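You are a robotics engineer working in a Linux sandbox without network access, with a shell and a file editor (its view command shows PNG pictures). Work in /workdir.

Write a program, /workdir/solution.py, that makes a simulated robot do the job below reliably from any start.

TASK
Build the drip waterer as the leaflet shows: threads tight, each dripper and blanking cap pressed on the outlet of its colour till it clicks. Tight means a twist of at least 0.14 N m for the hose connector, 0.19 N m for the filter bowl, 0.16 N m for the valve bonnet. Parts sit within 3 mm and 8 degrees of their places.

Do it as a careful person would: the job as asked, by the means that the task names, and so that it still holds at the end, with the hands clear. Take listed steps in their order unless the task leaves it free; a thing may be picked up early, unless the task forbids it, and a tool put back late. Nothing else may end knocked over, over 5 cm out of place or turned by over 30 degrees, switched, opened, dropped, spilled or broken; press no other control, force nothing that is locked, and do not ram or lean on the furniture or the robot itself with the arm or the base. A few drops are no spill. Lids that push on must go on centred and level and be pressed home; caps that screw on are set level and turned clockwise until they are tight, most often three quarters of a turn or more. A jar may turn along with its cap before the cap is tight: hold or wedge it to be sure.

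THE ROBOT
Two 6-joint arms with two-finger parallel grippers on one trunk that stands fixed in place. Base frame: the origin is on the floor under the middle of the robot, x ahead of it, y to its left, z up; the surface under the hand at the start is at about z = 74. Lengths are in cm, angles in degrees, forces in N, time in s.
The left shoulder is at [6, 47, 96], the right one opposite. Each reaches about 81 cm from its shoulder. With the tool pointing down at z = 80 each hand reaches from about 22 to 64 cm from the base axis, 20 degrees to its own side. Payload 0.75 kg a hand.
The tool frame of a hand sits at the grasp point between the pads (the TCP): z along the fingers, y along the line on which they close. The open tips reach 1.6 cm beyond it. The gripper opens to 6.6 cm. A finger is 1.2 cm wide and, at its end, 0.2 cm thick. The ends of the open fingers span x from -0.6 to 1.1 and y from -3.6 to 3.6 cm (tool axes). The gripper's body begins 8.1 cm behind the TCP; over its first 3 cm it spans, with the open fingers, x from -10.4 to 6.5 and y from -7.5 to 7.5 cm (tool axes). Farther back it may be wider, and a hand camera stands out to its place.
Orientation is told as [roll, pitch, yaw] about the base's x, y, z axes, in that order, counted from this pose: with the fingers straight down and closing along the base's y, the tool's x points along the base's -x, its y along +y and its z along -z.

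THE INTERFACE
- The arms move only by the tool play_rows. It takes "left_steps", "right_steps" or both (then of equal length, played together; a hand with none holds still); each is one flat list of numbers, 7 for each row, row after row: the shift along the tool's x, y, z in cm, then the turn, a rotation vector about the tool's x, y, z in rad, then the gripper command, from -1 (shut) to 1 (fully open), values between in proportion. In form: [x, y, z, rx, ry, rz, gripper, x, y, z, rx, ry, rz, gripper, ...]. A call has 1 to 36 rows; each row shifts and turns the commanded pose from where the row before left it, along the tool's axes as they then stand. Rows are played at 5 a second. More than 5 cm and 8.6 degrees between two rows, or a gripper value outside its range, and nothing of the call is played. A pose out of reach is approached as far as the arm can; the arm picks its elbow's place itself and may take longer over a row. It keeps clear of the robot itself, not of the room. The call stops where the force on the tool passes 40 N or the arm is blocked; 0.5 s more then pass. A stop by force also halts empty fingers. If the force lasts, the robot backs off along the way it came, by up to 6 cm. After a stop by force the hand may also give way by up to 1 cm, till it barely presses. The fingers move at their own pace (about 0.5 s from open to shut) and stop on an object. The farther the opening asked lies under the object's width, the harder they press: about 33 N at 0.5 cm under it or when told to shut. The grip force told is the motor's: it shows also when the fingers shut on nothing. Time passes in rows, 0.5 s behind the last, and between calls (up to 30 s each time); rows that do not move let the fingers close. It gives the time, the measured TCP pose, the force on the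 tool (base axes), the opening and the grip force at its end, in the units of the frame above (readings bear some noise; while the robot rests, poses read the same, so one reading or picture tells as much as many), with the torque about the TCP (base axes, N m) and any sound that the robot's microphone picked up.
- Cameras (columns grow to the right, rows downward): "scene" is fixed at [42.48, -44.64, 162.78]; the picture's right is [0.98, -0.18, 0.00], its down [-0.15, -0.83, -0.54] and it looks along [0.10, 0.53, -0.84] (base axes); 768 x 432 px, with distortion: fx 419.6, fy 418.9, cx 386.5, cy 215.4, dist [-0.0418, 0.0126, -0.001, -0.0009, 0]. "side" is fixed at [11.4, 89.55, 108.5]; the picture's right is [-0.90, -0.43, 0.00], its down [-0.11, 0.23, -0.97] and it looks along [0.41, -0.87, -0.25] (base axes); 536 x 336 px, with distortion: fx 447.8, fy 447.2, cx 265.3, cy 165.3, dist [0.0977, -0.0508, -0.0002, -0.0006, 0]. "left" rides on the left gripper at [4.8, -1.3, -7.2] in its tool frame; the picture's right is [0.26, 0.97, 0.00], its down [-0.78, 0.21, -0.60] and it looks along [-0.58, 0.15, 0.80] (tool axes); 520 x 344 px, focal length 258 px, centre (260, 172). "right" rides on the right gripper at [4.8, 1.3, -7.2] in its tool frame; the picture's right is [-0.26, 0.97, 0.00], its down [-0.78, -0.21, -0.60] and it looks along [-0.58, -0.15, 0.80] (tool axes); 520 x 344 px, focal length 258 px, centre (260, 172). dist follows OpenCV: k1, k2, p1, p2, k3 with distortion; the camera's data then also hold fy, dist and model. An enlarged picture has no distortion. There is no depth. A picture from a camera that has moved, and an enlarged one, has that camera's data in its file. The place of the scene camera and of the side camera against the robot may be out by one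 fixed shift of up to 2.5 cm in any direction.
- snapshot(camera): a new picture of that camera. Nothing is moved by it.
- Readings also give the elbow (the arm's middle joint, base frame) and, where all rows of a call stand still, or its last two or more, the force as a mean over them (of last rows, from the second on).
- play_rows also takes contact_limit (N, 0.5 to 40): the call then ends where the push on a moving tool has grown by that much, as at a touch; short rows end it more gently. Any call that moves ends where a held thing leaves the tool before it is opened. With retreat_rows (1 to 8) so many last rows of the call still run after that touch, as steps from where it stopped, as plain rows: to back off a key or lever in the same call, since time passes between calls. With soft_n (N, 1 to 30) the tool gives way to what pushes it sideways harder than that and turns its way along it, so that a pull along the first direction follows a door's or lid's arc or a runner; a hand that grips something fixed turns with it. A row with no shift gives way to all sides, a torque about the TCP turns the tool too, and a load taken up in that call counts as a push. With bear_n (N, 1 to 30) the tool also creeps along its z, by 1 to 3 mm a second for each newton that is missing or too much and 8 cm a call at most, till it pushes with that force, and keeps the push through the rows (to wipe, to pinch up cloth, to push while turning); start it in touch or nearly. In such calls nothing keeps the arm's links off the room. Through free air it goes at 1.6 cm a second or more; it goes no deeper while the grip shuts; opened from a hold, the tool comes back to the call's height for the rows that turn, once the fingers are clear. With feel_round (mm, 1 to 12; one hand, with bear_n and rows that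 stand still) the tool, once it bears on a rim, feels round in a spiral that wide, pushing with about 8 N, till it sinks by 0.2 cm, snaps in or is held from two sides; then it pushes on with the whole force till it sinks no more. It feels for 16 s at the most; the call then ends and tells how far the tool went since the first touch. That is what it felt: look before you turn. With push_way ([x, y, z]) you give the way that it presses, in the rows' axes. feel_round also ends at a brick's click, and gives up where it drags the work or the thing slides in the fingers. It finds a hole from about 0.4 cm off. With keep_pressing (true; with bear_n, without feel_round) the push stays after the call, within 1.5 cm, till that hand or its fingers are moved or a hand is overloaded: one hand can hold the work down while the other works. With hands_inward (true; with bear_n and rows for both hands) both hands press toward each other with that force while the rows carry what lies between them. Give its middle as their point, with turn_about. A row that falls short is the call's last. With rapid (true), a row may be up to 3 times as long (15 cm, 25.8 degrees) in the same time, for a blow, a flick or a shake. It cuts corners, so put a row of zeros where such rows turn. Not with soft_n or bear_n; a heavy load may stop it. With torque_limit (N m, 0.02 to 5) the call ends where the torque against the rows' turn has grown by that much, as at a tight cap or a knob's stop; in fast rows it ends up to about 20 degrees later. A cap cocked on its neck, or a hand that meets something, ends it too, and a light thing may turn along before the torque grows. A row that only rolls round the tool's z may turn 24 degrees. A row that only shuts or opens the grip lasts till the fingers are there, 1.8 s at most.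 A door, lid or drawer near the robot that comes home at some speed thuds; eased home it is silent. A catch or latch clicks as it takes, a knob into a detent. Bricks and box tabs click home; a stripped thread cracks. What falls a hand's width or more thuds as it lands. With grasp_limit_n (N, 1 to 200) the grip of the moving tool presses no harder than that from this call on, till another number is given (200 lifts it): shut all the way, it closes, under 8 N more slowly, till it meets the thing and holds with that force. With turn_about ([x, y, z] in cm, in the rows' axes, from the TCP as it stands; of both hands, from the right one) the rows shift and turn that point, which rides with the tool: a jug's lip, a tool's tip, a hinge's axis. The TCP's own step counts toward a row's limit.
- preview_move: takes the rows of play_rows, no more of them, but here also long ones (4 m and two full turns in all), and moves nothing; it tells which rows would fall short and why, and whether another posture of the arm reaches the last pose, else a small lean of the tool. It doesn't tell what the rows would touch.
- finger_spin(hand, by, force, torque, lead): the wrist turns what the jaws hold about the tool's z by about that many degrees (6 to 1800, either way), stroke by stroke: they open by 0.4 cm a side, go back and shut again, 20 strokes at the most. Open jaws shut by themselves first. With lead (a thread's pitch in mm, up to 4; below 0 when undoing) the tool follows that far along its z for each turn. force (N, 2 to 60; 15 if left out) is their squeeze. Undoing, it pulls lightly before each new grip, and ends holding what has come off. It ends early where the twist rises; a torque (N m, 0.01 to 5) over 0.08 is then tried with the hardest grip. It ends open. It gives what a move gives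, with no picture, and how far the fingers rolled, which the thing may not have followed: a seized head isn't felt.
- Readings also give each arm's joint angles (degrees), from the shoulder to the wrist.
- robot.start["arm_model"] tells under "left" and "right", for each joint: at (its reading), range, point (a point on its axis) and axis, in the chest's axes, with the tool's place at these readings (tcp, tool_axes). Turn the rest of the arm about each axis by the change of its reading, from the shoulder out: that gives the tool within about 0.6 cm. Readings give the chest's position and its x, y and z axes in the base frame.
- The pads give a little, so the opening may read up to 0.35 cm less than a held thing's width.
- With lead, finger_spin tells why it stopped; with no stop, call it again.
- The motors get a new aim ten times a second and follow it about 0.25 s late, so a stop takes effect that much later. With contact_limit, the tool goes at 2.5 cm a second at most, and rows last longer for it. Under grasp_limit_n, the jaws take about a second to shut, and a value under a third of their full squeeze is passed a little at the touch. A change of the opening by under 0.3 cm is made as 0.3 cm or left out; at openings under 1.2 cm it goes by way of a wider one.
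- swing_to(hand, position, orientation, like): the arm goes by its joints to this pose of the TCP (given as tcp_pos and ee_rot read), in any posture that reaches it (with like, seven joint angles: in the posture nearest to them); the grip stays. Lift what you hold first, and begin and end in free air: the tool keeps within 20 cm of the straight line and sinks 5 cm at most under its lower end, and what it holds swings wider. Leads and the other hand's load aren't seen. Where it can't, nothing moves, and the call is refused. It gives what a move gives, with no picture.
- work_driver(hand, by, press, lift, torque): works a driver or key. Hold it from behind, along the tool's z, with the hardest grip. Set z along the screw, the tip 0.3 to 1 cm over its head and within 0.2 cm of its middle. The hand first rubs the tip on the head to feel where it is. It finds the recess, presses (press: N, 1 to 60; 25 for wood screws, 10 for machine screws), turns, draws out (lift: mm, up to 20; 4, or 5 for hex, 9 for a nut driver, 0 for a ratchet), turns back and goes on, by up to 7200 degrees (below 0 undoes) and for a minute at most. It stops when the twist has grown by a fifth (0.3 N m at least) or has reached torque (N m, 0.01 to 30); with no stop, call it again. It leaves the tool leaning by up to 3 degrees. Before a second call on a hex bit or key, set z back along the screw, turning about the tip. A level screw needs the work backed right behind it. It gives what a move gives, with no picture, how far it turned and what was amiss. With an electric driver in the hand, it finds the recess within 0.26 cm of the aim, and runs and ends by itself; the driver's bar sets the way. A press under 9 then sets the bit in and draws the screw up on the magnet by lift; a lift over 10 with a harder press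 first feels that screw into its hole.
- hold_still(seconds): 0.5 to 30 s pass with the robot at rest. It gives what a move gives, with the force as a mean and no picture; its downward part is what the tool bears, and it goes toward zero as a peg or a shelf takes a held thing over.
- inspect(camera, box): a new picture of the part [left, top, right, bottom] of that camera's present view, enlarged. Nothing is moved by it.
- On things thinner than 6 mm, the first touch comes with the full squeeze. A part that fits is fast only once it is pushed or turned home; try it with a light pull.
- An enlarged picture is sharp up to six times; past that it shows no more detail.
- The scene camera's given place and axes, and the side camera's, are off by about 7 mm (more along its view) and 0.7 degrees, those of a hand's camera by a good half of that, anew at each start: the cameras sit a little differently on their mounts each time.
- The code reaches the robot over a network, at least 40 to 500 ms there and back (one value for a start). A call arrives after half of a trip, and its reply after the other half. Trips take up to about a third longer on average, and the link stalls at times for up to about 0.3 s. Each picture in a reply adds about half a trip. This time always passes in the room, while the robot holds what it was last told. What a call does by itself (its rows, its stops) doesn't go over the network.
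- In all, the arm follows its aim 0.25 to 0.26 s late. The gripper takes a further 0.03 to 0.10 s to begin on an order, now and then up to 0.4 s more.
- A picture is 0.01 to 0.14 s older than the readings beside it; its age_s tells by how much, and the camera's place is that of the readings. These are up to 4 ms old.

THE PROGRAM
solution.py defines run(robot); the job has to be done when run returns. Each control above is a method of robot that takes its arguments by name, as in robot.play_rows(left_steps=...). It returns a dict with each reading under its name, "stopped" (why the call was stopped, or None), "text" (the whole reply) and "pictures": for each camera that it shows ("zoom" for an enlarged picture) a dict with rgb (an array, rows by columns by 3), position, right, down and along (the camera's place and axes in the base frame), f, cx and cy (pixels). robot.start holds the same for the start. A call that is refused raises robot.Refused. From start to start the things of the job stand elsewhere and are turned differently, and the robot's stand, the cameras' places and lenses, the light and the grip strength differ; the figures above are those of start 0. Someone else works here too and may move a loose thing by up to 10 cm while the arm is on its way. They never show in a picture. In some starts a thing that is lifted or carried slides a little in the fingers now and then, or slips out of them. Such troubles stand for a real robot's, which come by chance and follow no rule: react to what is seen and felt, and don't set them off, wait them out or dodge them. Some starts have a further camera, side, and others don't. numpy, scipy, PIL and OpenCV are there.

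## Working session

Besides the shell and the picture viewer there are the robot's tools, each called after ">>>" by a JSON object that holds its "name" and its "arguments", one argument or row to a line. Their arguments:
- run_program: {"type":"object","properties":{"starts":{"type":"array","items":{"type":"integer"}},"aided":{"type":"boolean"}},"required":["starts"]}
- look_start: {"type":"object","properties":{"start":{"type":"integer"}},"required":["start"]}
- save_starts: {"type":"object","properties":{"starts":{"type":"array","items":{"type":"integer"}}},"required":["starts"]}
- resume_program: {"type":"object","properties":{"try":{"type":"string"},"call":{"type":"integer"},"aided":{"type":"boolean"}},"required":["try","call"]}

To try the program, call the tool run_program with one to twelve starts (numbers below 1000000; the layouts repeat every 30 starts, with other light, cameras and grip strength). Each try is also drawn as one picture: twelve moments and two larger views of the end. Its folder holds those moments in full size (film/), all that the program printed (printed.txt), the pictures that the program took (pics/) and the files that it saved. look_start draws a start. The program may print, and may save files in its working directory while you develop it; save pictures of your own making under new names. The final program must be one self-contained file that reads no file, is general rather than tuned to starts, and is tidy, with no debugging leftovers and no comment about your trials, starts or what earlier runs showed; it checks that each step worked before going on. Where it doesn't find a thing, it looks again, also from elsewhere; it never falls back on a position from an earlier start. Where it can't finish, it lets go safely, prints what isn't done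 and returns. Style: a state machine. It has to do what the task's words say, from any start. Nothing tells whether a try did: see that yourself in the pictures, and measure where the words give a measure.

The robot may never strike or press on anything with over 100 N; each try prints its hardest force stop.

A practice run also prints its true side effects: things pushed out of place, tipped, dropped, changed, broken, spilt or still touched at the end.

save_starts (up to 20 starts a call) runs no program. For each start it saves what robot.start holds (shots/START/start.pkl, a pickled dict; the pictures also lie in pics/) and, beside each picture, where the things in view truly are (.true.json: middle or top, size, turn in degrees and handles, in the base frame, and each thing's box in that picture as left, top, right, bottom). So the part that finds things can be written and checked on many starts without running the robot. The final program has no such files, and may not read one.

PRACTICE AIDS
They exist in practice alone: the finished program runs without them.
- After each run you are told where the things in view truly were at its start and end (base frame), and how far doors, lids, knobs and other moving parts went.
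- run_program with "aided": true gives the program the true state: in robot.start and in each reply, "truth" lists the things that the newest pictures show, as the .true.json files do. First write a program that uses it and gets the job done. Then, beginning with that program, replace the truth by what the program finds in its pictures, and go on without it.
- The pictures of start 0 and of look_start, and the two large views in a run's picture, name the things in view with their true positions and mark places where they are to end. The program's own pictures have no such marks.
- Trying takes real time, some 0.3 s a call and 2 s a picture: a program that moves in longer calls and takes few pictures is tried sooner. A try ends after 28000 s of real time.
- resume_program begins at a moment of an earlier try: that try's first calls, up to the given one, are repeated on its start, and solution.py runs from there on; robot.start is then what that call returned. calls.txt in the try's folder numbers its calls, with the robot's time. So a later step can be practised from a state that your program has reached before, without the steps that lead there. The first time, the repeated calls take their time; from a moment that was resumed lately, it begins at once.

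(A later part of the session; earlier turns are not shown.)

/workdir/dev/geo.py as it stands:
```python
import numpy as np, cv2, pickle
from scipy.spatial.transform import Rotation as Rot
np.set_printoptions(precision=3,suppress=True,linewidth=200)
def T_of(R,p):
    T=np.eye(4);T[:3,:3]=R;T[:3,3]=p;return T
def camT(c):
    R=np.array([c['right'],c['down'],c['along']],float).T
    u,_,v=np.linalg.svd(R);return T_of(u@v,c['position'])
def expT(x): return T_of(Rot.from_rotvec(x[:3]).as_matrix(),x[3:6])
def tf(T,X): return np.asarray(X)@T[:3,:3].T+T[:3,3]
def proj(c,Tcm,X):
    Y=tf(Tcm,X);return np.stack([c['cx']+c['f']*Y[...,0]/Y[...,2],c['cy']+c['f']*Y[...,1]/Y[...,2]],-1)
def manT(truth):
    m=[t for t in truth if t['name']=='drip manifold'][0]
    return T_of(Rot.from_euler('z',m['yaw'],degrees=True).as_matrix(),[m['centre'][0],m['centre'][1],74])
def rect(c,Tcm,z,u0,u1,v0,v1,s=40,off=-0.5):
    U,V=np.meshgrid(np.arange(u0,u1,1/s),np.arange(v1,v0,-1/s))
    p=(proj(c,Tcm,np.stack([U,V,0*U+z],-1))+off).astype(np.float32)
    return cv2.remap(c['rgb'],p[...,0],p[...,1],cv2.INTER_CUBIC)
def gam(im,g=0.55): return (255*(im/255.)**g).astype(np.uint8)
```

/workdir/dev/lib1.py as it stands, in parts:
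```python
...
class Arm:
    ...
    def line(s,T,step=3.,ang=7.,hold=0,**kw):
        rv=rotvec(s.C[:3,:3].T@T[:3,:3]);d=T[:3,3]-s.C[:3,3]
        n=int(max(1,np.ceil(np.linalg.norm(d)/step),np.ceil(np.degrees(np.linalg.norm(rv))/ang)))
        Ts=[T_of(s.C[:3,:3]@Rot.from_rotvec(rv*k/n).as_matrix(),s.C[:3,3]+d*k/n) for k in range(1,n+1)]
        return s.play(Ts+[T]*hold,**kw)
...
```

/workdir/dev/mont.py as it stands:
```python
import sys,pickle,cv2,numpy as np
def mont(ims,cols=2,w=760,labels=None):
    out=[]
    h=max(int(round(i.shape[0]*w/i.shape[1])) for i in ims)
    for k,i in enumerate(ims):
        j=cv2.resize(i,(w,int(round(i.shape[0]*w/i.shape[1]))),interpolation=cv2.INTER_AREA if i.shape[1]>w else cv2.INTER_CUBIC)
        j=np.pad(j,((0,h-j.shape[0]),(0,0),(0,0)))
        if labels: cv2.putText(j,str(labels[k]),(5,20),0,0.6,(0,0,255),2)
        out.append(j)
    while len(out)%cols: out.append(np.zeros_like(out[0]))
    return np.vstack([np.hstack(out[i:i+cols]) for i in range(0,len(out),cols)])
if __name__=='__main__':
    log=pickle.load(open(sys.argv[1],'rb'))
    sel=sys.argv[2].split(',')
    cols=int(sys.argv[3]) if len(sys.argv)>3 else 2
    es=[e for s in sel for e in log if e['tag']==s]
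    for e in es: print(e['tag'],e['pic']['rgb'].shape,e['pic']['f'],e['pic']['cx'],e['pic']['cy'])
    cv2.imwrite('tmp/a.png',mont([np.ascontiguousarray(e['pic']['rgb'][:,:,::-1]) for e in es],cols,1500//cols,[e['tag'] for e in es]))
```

>>> {"name": "run_program", "arguments": {
  "starts": [28,25,2,16],
  "aided": true
}}

```text
start 28: the program ran to its end; ended at 196 s after 136 calls; force stops 0; side effects: none; picture: runs/006_start28/film.png
truly, at the start (base frame, cm): drip manifold middle [48.8, 7.1, 77.5], turned -100.0 degrees; filter screen middle [51.5, 38.8, 76.6], turned -106.0 degrees; valve piston middle [56.5, 29.1, 75.7], turned -127.0 degrees; valve spring middle [61.3, 34.8, 75.0], turned -66.0 degrees; filter bowl middle [64.1, 41.4, 77.1], turned -102.0 degrees; valve bonnet middle [54.7, 48.7, 76.5], turned -115.0 degrees; hose connector middle [44.6, 30.5, 76.1], turned -96.0 degrees; blue dripper middle [63.8, -16.7, 75.5], turned -92.0 degrees; yellow dripper middle [63.1, -9.6, 75.5], turned -82.0 degrees; green dripper middle [51.7, -28.2, 75.5], turned -70.0 degrees; red dripper middle [52.8, -22.4, 75.5], turned -101.0 degrees; blanking cap middle [53.9, -14.4, 74.9], turned -109.0 degrees; blanking cap middle [59.1, -34.3, 74.9], turned -76.0 degrees
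truly, at the end (base frame, cm): drip manifold middle [48.8, 7.1, 77.5], turned -100.0 degrees; filter screen middle [51.5, 38.8, 76.6], turned -106.0 degrees; valve piston middle [56.5, 29.1, 75.7], turned -127.0 degrees; valve spring middle [61.3, 34.8, 75.0], turned -66.0 degrees; filter bowl middle [64.1, 41.4, 77.1], turned -102.0 degrees; valve bonnet middle [54.7, 48.7, 76.5], turned -115.0 degrees; hose connector middle [44.6, 30.5, 76.1], turned -96.0 degrees; blue dripper middle [63.8, -16.7, 75.5], turned -92.0 degrees; yellow dripper middle [63.1, -9.6, 75.5], turned -82.0 degrees; green dripper middle [51.7, -28.2, 75.5], turned -70.0 degrees; red dripper middle [52.8, -22.4, 75.5], turned -101.0 degrees; blanking cap middle [53.9, -14.4, 74.9], turned -109.0 degrees; blanking cap middle [59.1, -34.3, 74.9], turned -76.0 degrees
 cmd [ 30.54 -17.6   99.54] [-27.19 -13.38  91.4 ] err [ 0.11  0.05 -0.49] [-0.58  0.08 -0.18] F [5.3 6.4 0.9] [-0.16  0.09 -0.05] w 6.59  []
right c12 t 151.4 cmd [37.26 -9.92 99.02] [ -7.27 -20.1   79.58] err [-0.21 -0.07  0.23] [ 0.46 -0.21 -0.03] F [-5.8 -5.  -3.1] [ 0.12 -0.19 -0.03] w 6.59  []
right c13 t 153.7 cmd [39.68 -5.6  95.49] [ 0.    0.   58.66] err [ 0.08 -0.06  0.32] [ 0.32 -0.43 -0.17] F [ -8.5 -11.   -3.3] [ 0.22 -0.12  0.07] w 6.59  []
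right c14 t 156.0 cmd [42.89 -2.85 90.96] [-1.76 -6.28 85.89] err [-0.21 -0.02  0.26] [-0.17  0.17 -0.18] F [ -9.6 -10.4  -0.9] [-0.18  0.11  0.  ] w 6.59  []
right c15 t 158.4 cmd [ 34.46 -11.77 102.26] [  2.73 -20.37  55.22] err [ 0.01  0.1  -0.72] [-0.78  0.39  0.44] F [5.5 7.1 2.5] [-0.23  0.08  0.04] w 6.59  []
right c16 t 160.7 cmd [ 39.91  -6.14 103.1 ] [ 0.    0.   47.45] err [ 0.04 -0.04  0.34] [0.35 0.09 0.25] F [-10.7 -11.8  -6.8] [ 0.23 -0.07  0.04] w 6.59  []
right c17 t 163.2 cmd [40.73 -6.5  99.38] [ 0.    0.   83.46] err [-0.02  0.22 -1.46] [-1.18  1.14 -0.28] F [11.5 14.9  4. ] [-0.2   0.12 -0.03] w 6.59  []
right c18 t 167.4 cmd [44.38 -0.91 91.93] [ 11.97  -3.4  -13.51] err [-0.03  0.13  0.47] [ 0.2  -0.15  0.22] F [-7.1 -7.1 -0.6] [ 0.04 -0.03  0.04] w 6.59  []
right c19 t 170.5 cmd [38.53 -4.17 93.07] [ -0.97 -20.82  41.98] err [ 0.06 -0.05 -1.31] [-1.11  0.92 -0.45] F [ 7.   9.2 -1.4] [-0.15  0.17 -0.06] w 6.59  []
right c20 t 173.2 cmd [ 38.94  -8.73 107.53] [ 0.    0.   52.24] err [-0.07  0.05  0.27] [ 0.4  -0.31 -0.04] F [-10.6 -11.2  -7.9] [ 0.13 -0.2  -0.02] w 6.59  []
right c21 t 175.5 cmd [ 41.98  -9.17 100.72] [ 0.    0.   81.76] err [-0.13  0.15  0.44] [ 0.27 -0.24  0.04] F [2.8 3.2 3.9] [-0.13  0.17 -0.02] w 6.59  []
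right c22 t 180.6 cmd [41.38 -0.34 97.78] [ 21.9    4.65 -40.47] err [ 0.21  0.01 -1.66] [-1.32  1.07 -0.1 ] F [10.9 12.3  1.2] [-0.22  0.11 -0.01] w 6.59  []
right c23 t 186.8 cmd [45.44 -7.08 90.25] [  0.    0.  130.5] err [-0.07  0.17  0.16] [ 0.22  0.05 -0.1 ] F [-11.1 -11.2  -2.8] [ 0.22 -0.14 -0.01] w 6.59  []
right c24 t 190.1 cmd [ 35.97 -15.75 103.82] [ -2.09 -13.97  67.59] err [ 0.08  0.18 -0.77] [-0.67  0.68  0.6 ] F [6.1 7.  2.3] [-0.19  0.12  0.07] w 6.59  []
right c25 t 192.6 cmd [37.61 -6.7  91.83] [ -0.71 -21.76  44.17] err [ 0.24 -0.02  0.53] [ 0.31 -0.31  0.03] F [1.2 0.  2.9] [-0.14  0.2  -0.02] w 6.59  []
right  t 196.0 cmd [ 25. -35. 110.] [-0.  0.  0.] err [ 0.3   0.16 -0.18] [ 0.5 -0.2  0.6] F [4.1 3.5 2.7] [ 0.05 -0.26  0.01] w 6.59  []

start 25: the program ran to its end; ended at 194 s after 136 calls; force stops 0; side effects: none; picture: runs/006_start25/film.png
truly, at the start (base frame, cm): drip manifold middle [49.9, 13.1, 77.5], turned -106.0 degrees; filter screen middle [47.3, 39.6, 76.6], turned -94.0 degrees; valve piston middle [63.0, 38.2, 75.7], turned -118.0 degrees; valve spring middle [55.0, 40.2, 75.0], turned -88.0 degrees; filter bowl middle [39.1, 41.6, 77.1], turned -111.0 degrees; valve bonnet middle [52.1, 49.0, 76.5], turned -117.0 degrees; hose connector middle [55.2, 35.4, 76.1], turned -74.0 degrees; blue dripper middle [45.1, -12.9, 75.5], turned -85.0 degrees; yellow dripper middle [39.5, -15.7, 75.5], turned -89.0 degrees; green dripper middle [47.6, -29.9, 75.5], turned -80.0 degrees; red dripper middle [53.7, -25.9, 75.5], turned -102.0 degrees; blanking cap middle [59.2, -14.2, 74.9], turned -97.0 degrees; blanking cap middle [66.9, -21.6, 74.9], turned -88.0 degrees
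truly, at the end (base frame, cm): drip manifold middle [49.9, 13.1, 77.5], turned -106.0 degrees; filter screen middle [47.3, 39.6, 76.6], turned -94.0 degrees; valve piston middle [63.0, 38.2, 75.7], turned -118.0 degrees; valve spring middle [55.0, 40.2, 75.0], turned -88.0 degrees; filter bowl middle [39.1, 41.6, 77.1], turned -111.0 degrees; valve bonnet middle [52.1, 49.0, 76.5], turned -117.0 degrees; hose connector middle [55.2, 35.4, 76.1], turned -74.0 degrees; blue dripper middle [45.1, -12.9, 75.5], turned -85.0 degrees; yellow dripper middle [39.5, -15.7, 75.5], turned -89.0 degrees; green dripper middle [47.6, -29.9, 75.5], turned -80.0 degrees; red dripper middle [53.7, -25.9, 75.5], turned -102.0 degrees; blanking cap middle [59.2, -14.2, 74.9], turned -97.0 degrees; blanking cap middle [66.9, -21.6, 74.9], turned -88.0 degrees
6 cmd [32.99 -3.42 98.46] [ -6.25 -25.96  60.9 ] err [-0.07 -0.39  0.37] [ 0.32  0.07 -0.29] F [-4.8 -9.5 -1.5] [ 0.01  0.07 -0.07] w 6.6  []
right c12 t 136.9 cmd [42.17 -3.22 88.71] [ -4.63 -32.91  76.93] err [-0.4  -0.14  0.27] [-0.18  0.15  0.14] F [-7.3 -7.7  1.6] [-0.15  0.17  0.12] w 6.6  []
right c13 t 141.2 cmd [40.05  6.54 98.03] [ 20.33  -9.63 -11.73] err [ 0.16 -0.05  0.33] [ 0.15 -0.11 -0.04] F [-5.1 -8.  -1.6] [0.   0.05 0.03] w 6.6  []
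right c14 t 147.3 cmd [45.39 -2.63 89.59] [-12.81   7.87 149.37] err [-0.21  0.08 -1.48] [-1.19  1.13 -0.09] F [12.4 15.7 -0.1] [-0.15  0.24 -0.07] w 6.6  []
right c15 t 152.6 cmd [36.59  5.11 91.91] [ 12.3  -26.61  12.18] err [ 0.16 -0.08 -1.49] [-1.77  0.53  0.03] F [ 6.4 10.2 -0.9] [-0.22  0.07 -0.04] w 6.6  []
right c16 t 157.4 cmd [ 41.78  -8.8  104.04] [-16.67  -2.75 131.26] err [ 0.11  0.25 -1.16] [-0.82  0.7  -0.11] F [ 3.9  3.6 -1.1] [ 0.04 -0.12 -0.02] w 6.6  []
right c17 t 162.9 cmd [ 25.81  -2.68 101.98] [ 26.4  -20.1  -11.23] err [ 0.15  0.09 -0.57] [-1.21  0.14 -0.32] F [ 3.4 10.8  2.4] [-0.24  0.1  -0.07] w 6.6  []
right c18 t 166.9 cmd [42.12 -2.89 98.24] [-0.82 -7.44 72.2 ] err [-0.12  0.07  0.53] [ 0.17 -0.35  0.06] F [-12.4 -15.7  -6.9] [ 0.14 -0.19  0.  ] w 6.6  []
right c19 t 169.4 cmd [35.69 -9.77 94.43] [  2.26 -30.43  60.71] err [ 0.01  0.04 -0.55] [-0.63  0.59  0.11] F [7.6 8.3 0.4] [-0.14  0.22  0.07] w 6.6  []
right c20 t 171.4 cmd [ 37.36  -5.4  100.79] [ -6.64 -11.34  75.94] err [-0.1  -0.33  0.4 ] [ 0.22 -0.22  0.12] F [ -7.6 -11.2  -5.3] [ 0.25 -0.11  0.03] w 6.6  []
right c21 t 176.9 cmd [41.26  5.32 94.71] [ 27.23  11.38 -62.6 ] err [-0.05 -0.29  0.37] [-0.17 -0.06 -0.1 ] F [ -8.7 -14.   -2.1] [-0.07  0.09  0.01] w 6.6  []
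right c22 t 182.0 cmd [ 33.91  -8.83 101.21] [ -4.98 -21.99  67.8 ] err [ 0.14  0.27 -0.52] [-0.3   0.31 -0.03] F [5.6 8.5 1.6] [ 0.14 -0.14 -0.06] w 6.6  []
right c23 t 183.8 cmd [37.31 -4.05 97.92] [  0.63 -15.35  57.92] err [-0.27 -0.24  0.48] [-0.04 -0.35  0.59] F [ -8.6 -10.7  -4. ] [ 0.11 -0.19  0.01] w 6.6  []
right c24 t 187.1 cmd [ 35.79   2.27 106.12] [25.16 -3.7  -9.14] err [ 0.03 -0.25  0.59] [-0.01 -0.3  -0.16] F [ -8.2 -13.   -7. ] [ 0.09 -0.15  0.  ] w 6.6  []
right c25 t 189.9 cmd [43.7   3.18 89.76] [ 23.79   7.72 -55.05] err [-0.14  0.27  0.81] [ 0.63 -0.41  0.35] F [3.9 5.  3.9] [-0.15  0.2   0.01] w 6.6  []
right  t 194.0 cmd [ 25. -35. 110.] [-0.  0.  0.] err [0.15 0.17 0.16] [ 0.8 -0.4 -0.1] F [5.  4.  4.7] [ 0.11 -0.24 -0.03] w 6.6  []

start 2: the program ran to its end; ended at 179 s after 136 calls; force stops 0; side effects: none; picture: runs/006_start2/film.png
truly, at the start (base frame, cm): drip manifold middle [51.2, 9.6, 77.5], turned -89.0 degrees; filter screen middle [37.4, 35.7, 76.6], turned -84.0 degrees; valve piston middle [67.4, 31.6, 75.7], turned -56.0 degrees; valve spring middle [54.5, 41.6, 75.0], turned -55.0 degrees; filter bowl middle [52.9, 49.8, 77.1], turned -105.0 degrees; valve bonnet middle [65.1, 51.5, 76.5], turned -92.0 degrees; hose connector middle [46.9, 36.9, 76.1], turned -118.0 degrees; blue dripper middle [59.4, -22.1, 75.5], turned -108.0 degrees; yellow dripper middle [48.2, -13.4, 75.5], turned -118.0 degrees; green dripper middle [47.6, -28.2, 75.5], turned -120.0 degrees; red dripper middle [41.5, -11.4, 75.5], turned -67.0 degrees; blanking cap middle [55.8, -17.4, 74.9], turned -102.0 degrees; blanking cap middle [55.2, -31.1, 74.9], turned -73.0 degrees
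truly, at the end (base frame, cm): drip manifold middle [51.2, 9.6, 77.5], turned -89.0 degrees; filter screen middle [37.4, 35.7, 76.6], turned -84.0 degrees; valve piston middle [67.4, 31.6, 75.7], turned -56.0 degrees; valve spring middle [54.5, 41.6, 75.0], turned -55.0 degrees; filter bowl middle [52.9, 49.8, 77.1], turned -105.0 degrees; valve bonnet middle [65.1, 51.5, 76.5], turned -92.0 degrees; hose connector middle [46.9, 36.9, 76.1], turned -118.0 degrees; blue dripper middle [59.4, -22.1, 75.5], turned -108.0 degrees; yellow dripper middle [48.2, -13.4, 75.5], turned -118.0 degrees; green dripper middle [47.6, -28.2, 75.5], turned -120.0 degrees; red dripper middle [41.5, -11.4, 75.5], turned -67.0 degrees; blanking cap middle [55.8, -17.4, 74.9], turned -102.0 degrees; blanking cap middle [55.2, -31.1, 74.9], turned -73.0 degrees
 -10.57  91.9 ] [ -5.85 -25.89  73.93] err [-0.18  0.06 -1.19] [-0.69  1.19  0.22] F [ 8.2  8.5 -1. ] [-0.24  0.17  0.11] w 6.59  []
right c12 t 135.3 cmd [40.06  0.08 99.77] [-0.2  -9.92 39.82] err [ 0.09 -0.04  0.43] [ 0.4  -0.16  0.21] F [-11.2 -16.   -5.9] [ 0.2  -0.12  0.06] w 6.59  []
right c13 t 139.4 cmd [ 49.78 -10.96  99.6 ] [-10.92  -3.97 132.9 ] err [ 0.16  0.09 -1.63] [-1.07  1.49 -0.07] F [16.2 12.6  4.1] [-0.18  0.22  0.  ] w 6.59  []
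right c14 t 144.0 cmd [40.86  4.47 93.08] [  6.48 -14.77  13.41] err [ 0.01 -0.14  0.45] [-0.07 -0.05 -0.03] F [ -9.7 -14.6  -2.7] [-0.04  0.08  0.02] w 6.59  []
right c15 t 147.1 cmd [ 36.39 -14.18  98.49] [  4.41 -32.31  61.01] err [ 0.09  0.08 -0.68] [-0.59  0.81 -0.05] F [7.5 6.3 0.4] [-0.22  0.18  0.08] w 6.59  []
right c16 t 149.3 cmd [41.11 -3.05 94.88] [  4.93 -21.17  51.58] err [-0.02 -0.19  0.43] [ 0.4  -0.35  0.01] F [-8.  -9.7 -2.2] [ 0.25 -0.13 -0.03] w 6.59  []
right c17 t 152.0 cmd [ 36.65 -20.25  97.65] [ -4.01 -33.1   69.09] err [ 0.14  0.09 -0.39] [0.05 0.71 0.36] F [ 7.6  4.  -0.2] [-0.07 -0.01  0.01] w 6.59  []
right c18 t 155.4 cmd [44.86 -2.02 95.28] [-2.44 -7.94 61.53] err [ 0.09 -0.11  0.42] [ 0.47 -0.1   0.09] F [-12.4 -14.8  -3.9] [ 0.17 -0.08  0.01] w 6.59  []
right c19 t 158.3 cmd [ 35.61  -3.79 100.93] [  5.68 -19.4   11.39] err [ 0.25  0.01 -1.23] [-1.21  0.77  0.36] F [ 7.5 12.5  2.5] [-0.23  0.18 -0.06] w 6.59  []
right c20 t 160.1 cmd [ 36.9   -9.75 102.02] [ 17.29 -16.67  11.09] err [ 0.11  0.18 -0.85] [-0.95  0.9  -0.01] F [6.4 8.1 1.5] [-0.18  0.06  0.03] w 6.59  []
right c21 t 164.4 cmd [39.19 -7.63 93.03] [-29.6   -9.7  110.11] err [ 0.25 -0.07  0.88] [ 0.61 -0.51 -0.33] F [0.7 0.  3.2] [-0.16  0.2  -0.08] w 6.59  []
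right c22 t 168.4 cmd [43.48  0.1  93.51] [  2.09 -10.28  14.19] err [ 0.06 -0.1   0.45] [ 0.28 -0.26  0.15] F [-12.1 -15.7  -4.3] [ 0.15 -0.22  0.04] w 6.59  []
right c23 t 170.3 cmd [41.05 -3.7  94.87] [  0.23 -12.74  34.48] err [-0.03  0.04 -1.49] [-1.22  1.03  0.03] F [ 9.4 14.1  1.6] [-0.21  0.12 -0.02] w 6.59  []
right c24 t 172.3 cmd [ 40.04  -5.5  104.67] [ -2.47 -13.44  60.09] err [ 0.09  0.17 -1.67] [-1.51  1.06  0.15] F [-0.7  0.5 -5.3] [ 0.2  -0.21  0.  ] w 6.59  []
right c25 t 174.8 cmd [47.06 -4.06 90.14] [-0.5  -9.54 57.73] err [-0.18 -0.01  0.42] [0.02 0.1  0.28] F [-10.9 -11.4  -1.1] [-0.18  0.2   0.01] w 6.59  []
right  t 178.6 cmd [ 25. -35. 110.] [-0.  0. -0.] err [0.4  0.15 0.08] [0.7 0.  0.5] F [5.3 4.2 3.4] [ 0.18 -0.2   0.04] w 6.59  []

start 16: the program ran to its end; ended at 240 s after 136 calls; force stops 0; side effects: none; picture: runs/006_start16/film.png
truly, at the start (base frame, cm): drip manifold middle [52.5, 12.0, 77.5], turned -92.0 degrees; filter screen middle [39.2, 32.2, 76.6], turned -59.0 degrees; valve piston middle [65.4, 34.6, 75.7], turned -55.0 degrees; valve spring middle [56.2, 43.8, 75.0], turned -52.0 degrees; filter bowl middle [43.4, 38.3, 77.1], turned -82.0 degrees; valve bonnet middle [47.7, 50.5, 76.5], turned -122.0 degrees; hose connector middle [57.1, 36.7, 76.1], turned -94.0 degrees; blue dripper middle [50.5, -10.4, 75.5], turned -89.0 degrees; yellow dripper middle [37.5, -7.3, 75.5], turned -118.0 degrees; green dripper middle [40.1, -18.2, 75.5], turned -61.0 degrees; red dripper middle [59.4, -10.7, 75.5], turned -78.0 degrees; blanking cap middle [56.8, -18.1, 74.9], turned -59.0 degrees; blanking cap middle [59.9, -24.8, 74.9], turned -104.0 degrees
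truly, at the end (base frame, cm): drip manifold middle [52.5, 12.0, 77.5], turned -92.0 degrees; filter screen middle [39.2, 32.2, 76.6], turned -59.0 degrees; valve piston middle [65.4, 34.6, 75.7], turned -55.0 degrees; valve spring middle [56.2, 43.8, 75.0], turned -52.0 degrees; filter bowl middle [43.4, 38.3, 77.1], turned -82.0 degrees; valve bonnet middle [47.7, 50.5, 76.5], turned -122.0 degrees; hose connector middle [57.1, 36.7, 76.1], turned -94.0 degrees; blue dripper middle [50.5, -10.4, 75.5], turned -89.0 degrees; yellow dripper middle [37.5, -7.3, 75.5], turned -118.0 degrees; green dripper middle [40.1, -18.2, 75.5], turned -61.0 degrees; red dripper middle [59.4, -10.7, 75.5], turned -78.0 degrees; blanking cap middle [56.8, -18.1, 74.9], turned -59.0 degrees; blanking cap middle [59.9, -24.8, 74.9], turned -104.0 degrees
2.71 102.32] [-21.08 -11.31 123.85] err [ 0.02  0.11 -1.59] [-0.81  1.91  0.06] F [ 4.9  2.4 -2.5] [-0.06  0.09 -0.03] w 6.61  []
right c12 t 184.0 cmd [36.88  1.69 95.06] [  3.37 -23.56  17.57] err [ 0.01 -0.25  0.42] [-0.02 -0.15  0.  ] F [ -6.2 -12.1  -2.3] [0.04 0.04 0.02] w 6.61  []
right c13 t 187.5 cmd [41.79 -5.59 92.17] [ -7.91 -21.68  61.47] err [-0.06 -0.   -1.41] [-1.46  1.03 -0.09] F [ 7.8 11.5 -1.9] [-0.25  0.16 -0.02] w 6.61  []
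right c14 t 190.5 cmd [36.85  1.03 93.24] [  9.79 -32.21  24.88] err [ 0.06 -0.21 -1.46] [-1.71  0.87 -0.1 ] F [ 5.1  9.6 -1.5] [-0.19  0.16 -0.08] w 6.61  []
right c15 t 197.3 cmd [53.24 -8.91 92.36] [ -24.44   11.01 -177.19] err [-0.14  0.02  0.4 ] [0.35 0.03 0.06] F [-12.1  -7.3  -1.1] [ 0.13 -0.21 -0.1 ] w 6.61  []
right c16 t 203.2 cmd [41.23  2.98 90.18] [ -8.64 -26.79  59.35] err [ 0.16 -0.01 -0.23] [-0.36  0.36  0.01] F [1.9 2.4 0.7] [0.12 0.   0.04] w 6.61  []
right c17 t 209.2 cmd [ 42.1    2.79 101.97] [ 27.71  18.5  -71.93] err [ 0.    0.11 -2.24] [-1.99  1.27  0.41] F [-0.7 -0.2 -5.7] [ 0.22 -0.18  0.01] w 6.61  []
right c18 t 214.1 cmd [44.4   1.74 91.62] [ 15.95 -15.98  14.28] err [-0.1  -0.    0.49] [ 0.24  0.04 -0.01] F [-9.1 -9.4 -1.1] [ 0.07 -0.12  0.  ] w 6.61  []
right c19 t 217.7 cmd [42.11 -8.35 91.45] [ -7.61 -29.6   69.57] err [-0.08  0.14 -1.21] [-0.84  1.17 -0.13] F [ 8.3  8.8 -2.1] [-0.15  0.23  0.03] w 6.61  []
right c20 t 220.6 cmd [37.95 -4.7  99.46] [-11.16 -20.02  64.18] err [ 0.17 -0.23 -1.69] [-1.67  1.18  0.13] F [ 0.1 -0.6 -6.2] [ 0.25 -0.1   0.05] w 6.61  []
right c21 t 223.2 cmd [ 36.29 -12.1   98.57] [  0.12 -28.82  60.21] err [ 0.13  0.09 -0.76] [-0.55  0.9   0.36] F [7.6 8.  0.4] [-0.23  0.15  0.04] w 6.61  []
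right c22 t 226.5 cmd [44.03  0.28 90.06] [  6.76 -24.62  44.88] err [-0.02 -0.11  0.41] [ 0.29 -0.11  0.08] F [ -9.4 -11.9  -1.4] [ 0.17 -0.21 -0.04] w 6.61  []
right c23 t 229.3 cmd [39.14 -7.3  92.78] [ -7.81 -30.78  61.78] err [ 0.07 -0.06 -1.09] [-0.87  1.07 -0.08] F [ 7.9  9.9 -1.6] [-0.18  0.21 -0.07] w 6.61  []
right c24 t 232.2 cmd [42.4  -6.06 91.95] [ -9.15 -27.09  82.39] err [-0.21 -0.03  0.47] [ 0.29 -0.17  0.14] F [-7.8 -7.4 -1.3] [ 0.14 -0.21 -0.05] w 6.61  []
right c25 t 235.2 cmd [45.67 -1.22 92.6 ] [ -1.9  -14.46  56.05] err [ 0.05 -0.16  0.5 ] [ 0.58  0.07 -0.05] F [-11.9 -14.6  -3.2] [ 0.23 -0.15 -0.01] w 6.61  []
right  t 239.8 cmd [ 25. -35. 110.] [-0.  0. -0.] err [ 0.33  0.13 -0.03] [ 0.6 -0.1  0.4] F [5.9 4.1 4.9] [ 0.2  -0.25  0.01] w 6.61  []
```

```bash
cd /workdir; python3 dev/mont.py runs/006_start28/log.pkl leftg1,leftg0,leftg-0.7,leftg-1,rightg1,rightg-0.4,left0,left1,left2,left3,right0,right1 3
```

```text
leftg1 (344, 520, 3) 258.1 260.0 172.0
leftg1 (344, 520, 3) 258.1 260.0 172.0
leftg0 (344, 520, 3) 258.1 260.0 172.0
leftg-0.7 (344, 520, 3) 258.1 260.0 172.0
leftg-1 (344, 520, 3) 258.1 260.0 172.0
rightg1 (344, 520, 3) 258.1 260.0 172.0
rightg1 (344, 520, 3) 258.1 260.0 172.0
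rightg-0.4 (344, 520, 3) 258.1 260.0 172.0
left0 (344, 520, 3) 258.1 260.0 172.0
left1 (344, 520, 3) 258.1 260.0 172.0
left2 (344, 520, 3) 258.1 260.0 172.0
left3 (344, 520, 3) 258.1 260.0 172.0
right0 (344, 520, 3) 258.1 260.0 172.0
right1 (344, 520, 3) 258.1 260.0 172.0
```

View /workdir/tmp/a.png

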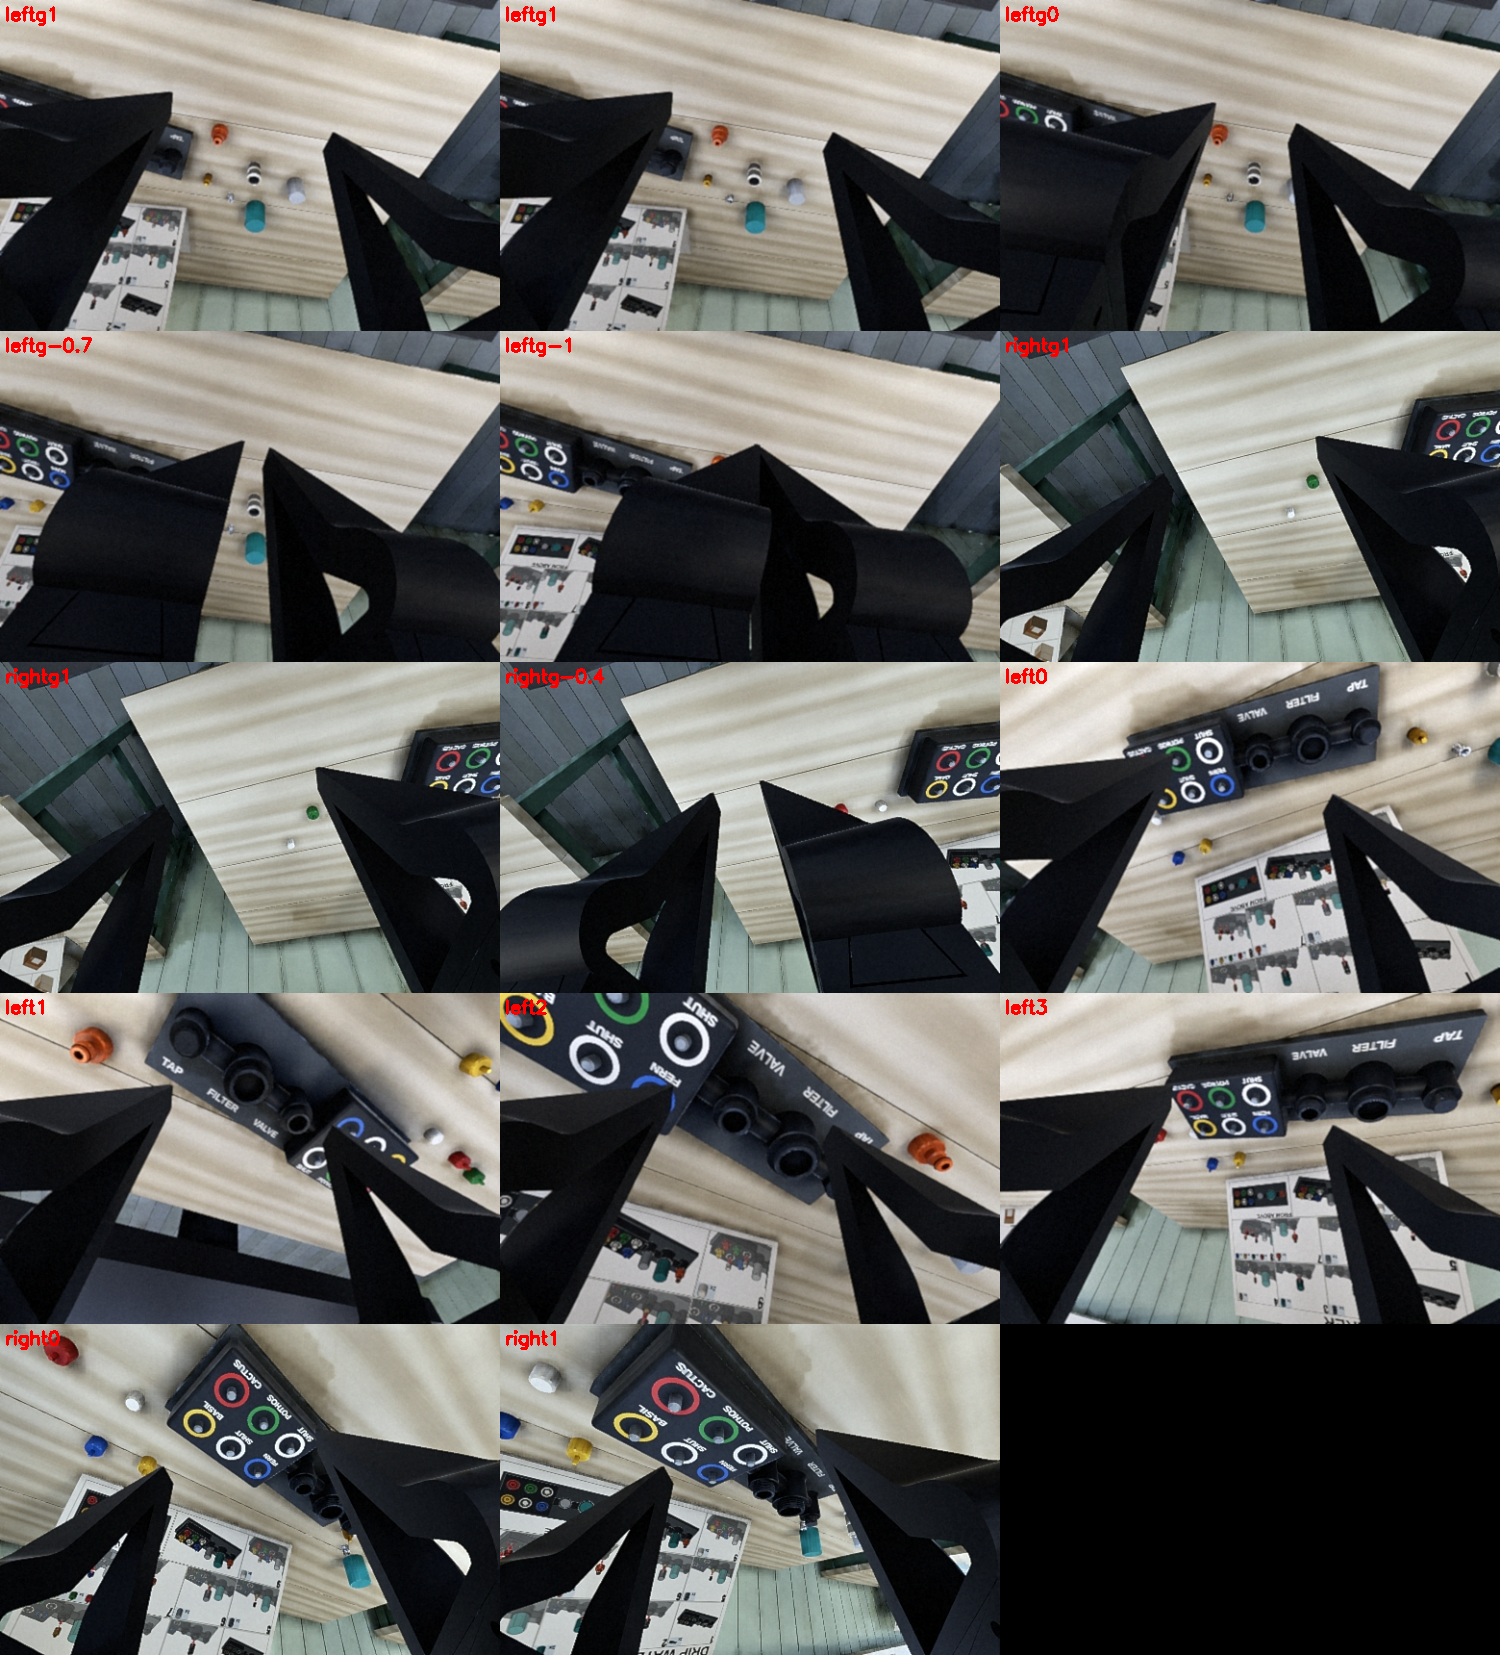

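```bash
cd /workdir; cat > tmp/t5.py <<'E'
import sys;sys.path.insert(0,'dev')
from geo import *
from scipy.ndimage import map_coordinates,gaussian_filter
Ts=pickle.load(open('tmp/V.pkl','rb'))
log=pickle.load(open('runs/005_start14/log.pkl','rb'));pics=[e['pic'] for e in log if e['tag'].startswith('sceneM')];T=Ts[4]
S={'A':[(.19,.15,.40,.75),(.86,.15,.65,.75)],'B':[(.2,.1,.2,.9),(.35,.08,.65,.08),(.35,.92,.6,.92)],'C':[(.165,.35,.165,.65)],
'E':[(.2,.1,.2,.9),(.4,.08,.85,.08),(.4,.92,.82,.92)],'F':[(.2,.1,.2,.9),(.4,.92,.77,.92)],'H':[(.2,.1,.2,.9),(.85,.1,.85,.9),(.38,.51,.67,.51)],
'I':[(.2,.1,.2,.9)],'L':[(.2,.1,.2,.9),(.4,.08,.77,.08)],'N':[(.19,.1,.19,.55),(.86,.45,.86,.9)],'O':[(.165,.35,.165,.65),(.965,.35,.965,.65)],
'P':[(.2,.1,.2,.9),(.35,.92,.6,.92)],'R':[(.2,.1,.2,.9),(.35,.92,.65,.92)],'S':[],'T':[(.444,.1,.444,.75),(.08,.92,.8,.92)],'U':[(.19,.35,.19,.9),(.85,.35,.85,.9)],'V':[(.16,.85,.35,.33),(.81,.85,.62,.33)]}
ADV=dict(A=1479,B=1479,C=1479,E=1366,F=1251,H=1479,I=569,L=1251,N=1479,O=1593,P=1366,R=1479,S=1366,T=1251,U=1479,V=1366)
KERN={'TA':-152,'LT':-152,'VA':-152,'LV':-152}
W=[('TAP',-14.8,-5.15,.89,1.52),('FILTER',-8,-5.15,.89,1.52),('VALVE',-1.2,-5.15,.89,1.52)]+[(w,u,v,.64,5.53) for w,u,v in (('FERN',5,.03),('SHUT',9.6,.03),('BASIL',14.2,.03),('SHUT',5,-5.17),('POTHOS',9.6,-5.17),('CACTUS',14.2,-5.17))]
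def strokes(w):
    x=0;o=[]
    for i,ch in enumerate(w):
        o+=[(a+x,b,c+x,d) for a,b,c,d in S[ch]];x+=(ADV[ch]+KERN.get(w[i:i+2],0))/1409
    return np.array(o)-[x/2,0,x/2,0]
from scipy.optimize import minimize
out=[]
for w,u,v,h,z in W:
    box=(u-2.6,u+2.6,v-.35,v+1.25);s=100
    im=[rect(c,T,z,*box,s=s) for c in pics];im=[i for i in im if (i.max(2)==0).mean()<.01][-1]
    g=gaussian_filter(im.min(2).astype(float),h*7)
    st=strokes(w);t=np.linspace(0,1,5)[:,None,None];P=(st[:,:2]*(1-t)+st[:,2:]*t).reshape(-1,2)
    px=lambda P,x:np.stack([(x[0]+P[:,0]*x[2]-box[0])*s,(box[3]-x[1]-P[:,1]*x[3])*s],-1)
    r=min((minimize(lambda x:-map_coordinates(g,px(P,x).T[::-1],order=3).mean(),[u+du,v,h,h],method='Nelder-Mead',options=dict(initial_simplex=np.array([u+du,v,h,h])+np.vstack([np.zeros(4),np.eye(4)*.02]))) for du in (-.08,0,.08)),key=lambda r:r.fun)
    print(w,r.x-[u,0,0,0],r.fun);im=im.copy()
    for a,b in zip(px(st[:,:2],r.x),px(st[:,2:],r.x)): cv2.line(im,tuple(np.int32(a*16)),tuple(np.int32(b*16)),(255,0,0),1,cv2.LINE_AA,4)
    out.append(im[:160,:520])
cv2.imwrite('tmp/a.png',np.vstack([np.hstack(out[i:i+3]) for i in (0,3,6)])[:,:,::-1])
E
python3 tmp/t5.py
```

```text
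TAP [-0.004 -5.078  0.85   0.809] -205.29013022897433
FILTER [-0.009 -5.101  0.854  0.831] -188.29384155536542
VALVE [-0.006 -5.108  0.848  0.836] -185.9292488575478
FERN [-0.001  0.075  0.593  0.568] -206.33228312274636
SHUT [0.011 0.097 0.588 0.53 ] -217.00302342745707
BASIL [0.014 0.071 0.582 0.563] -211.52020273674484
SHUT [ 0.004 -5.105  0.588  0.529] -216.24354704606634
POTHOS [ 0.008 -5.087  0.55   0.504] -211.37369801348396Traceback (most recent call last):
  File "/workdir/tmp/t5.py", line 22, in <module>
    im=[rect(c,T,z,*box,s=s) for c in pics];im=[i for i in im if (i.max(2)==0).mean()<.01][-1]
                                               ~~~~~~~~~~~~~~~~~~~~~~~~~~~~~~~~~~~~~~~~~~~^^^^
IndexError: list index out of range
```

View /workdir/tmp/a.png

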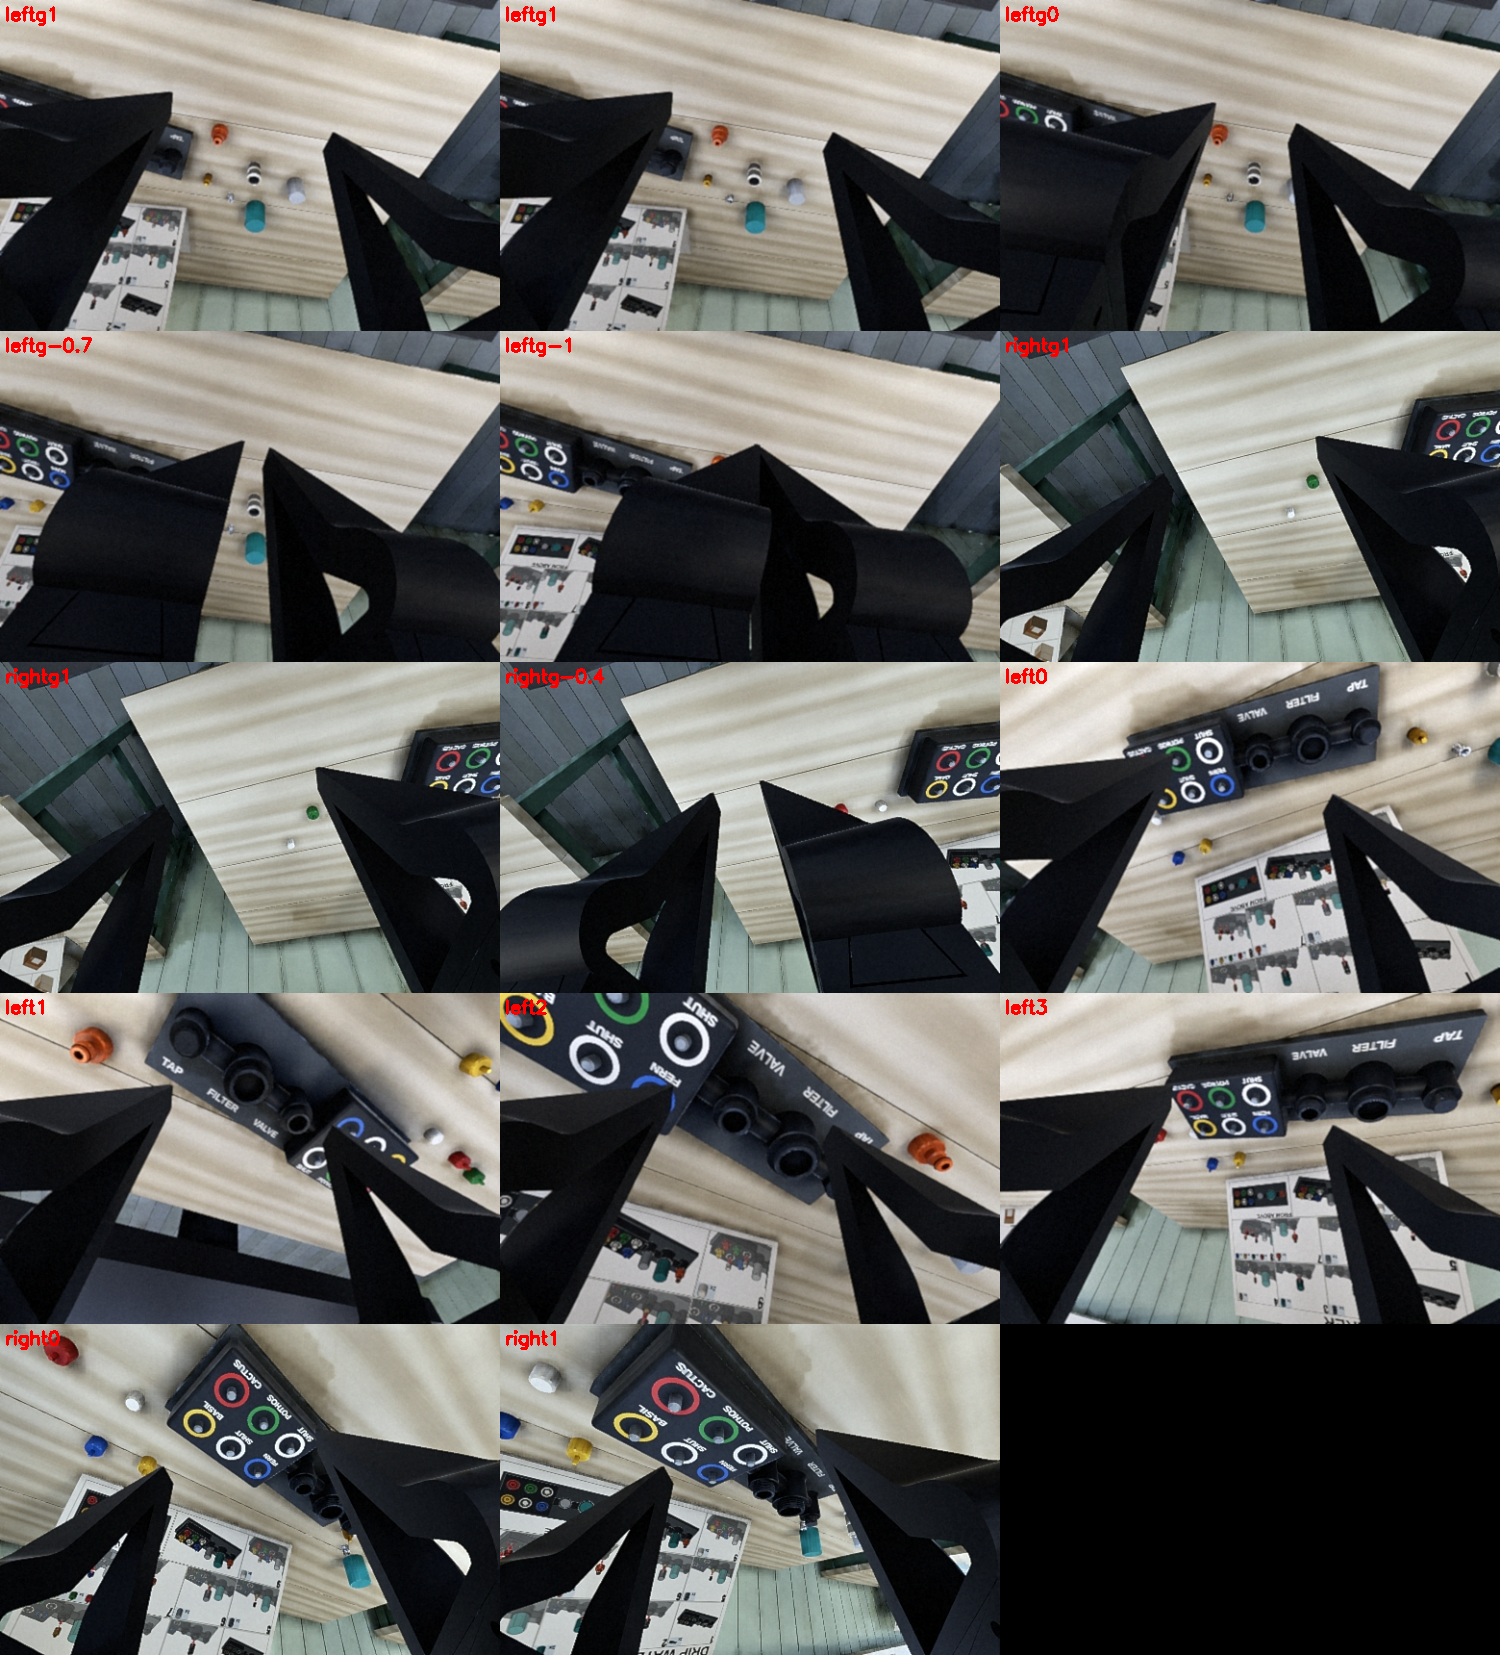

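```bash
cd /workdir; rm tmp/a.png; sed -i 's/im=\[i for i in im if (i.max(2)==0).mean()<.01\]\[-1\]/im=min(im[::-1],key=lambda i:(i.max(2)==0).mean())/; s/x\[3\])\*s/x[2])*s/' tmp/t5.py; python3 tmp/t5.py
```

```text
TAP [-0.005 -5.108  0.846  0.926] -204.95965646707316
FILTER [-0.01  -5.113  0.851  0.923] -187.89387284165656
VALVE [-0.006 -5.112  0.847  0.89 ] -185.86635533006577
FERN [-0.     0.059  0.591  0.66 ] -205.5081203434633
SHUT [0.012 0.06  0.585 0.635] -215.59791933891887
BASIL [0.014 0.065 0.58  0.617] -211.03476812867513
SHUT [ 0.005 -5.143  0.585  0.708] -214.7956806102382
POTHOS [ 0.008 -5.119  0.549  0.623] -210.4579385842834
CACTUS [ 0.012 -5.122  0.551  0.684] -216.0877164168002
```

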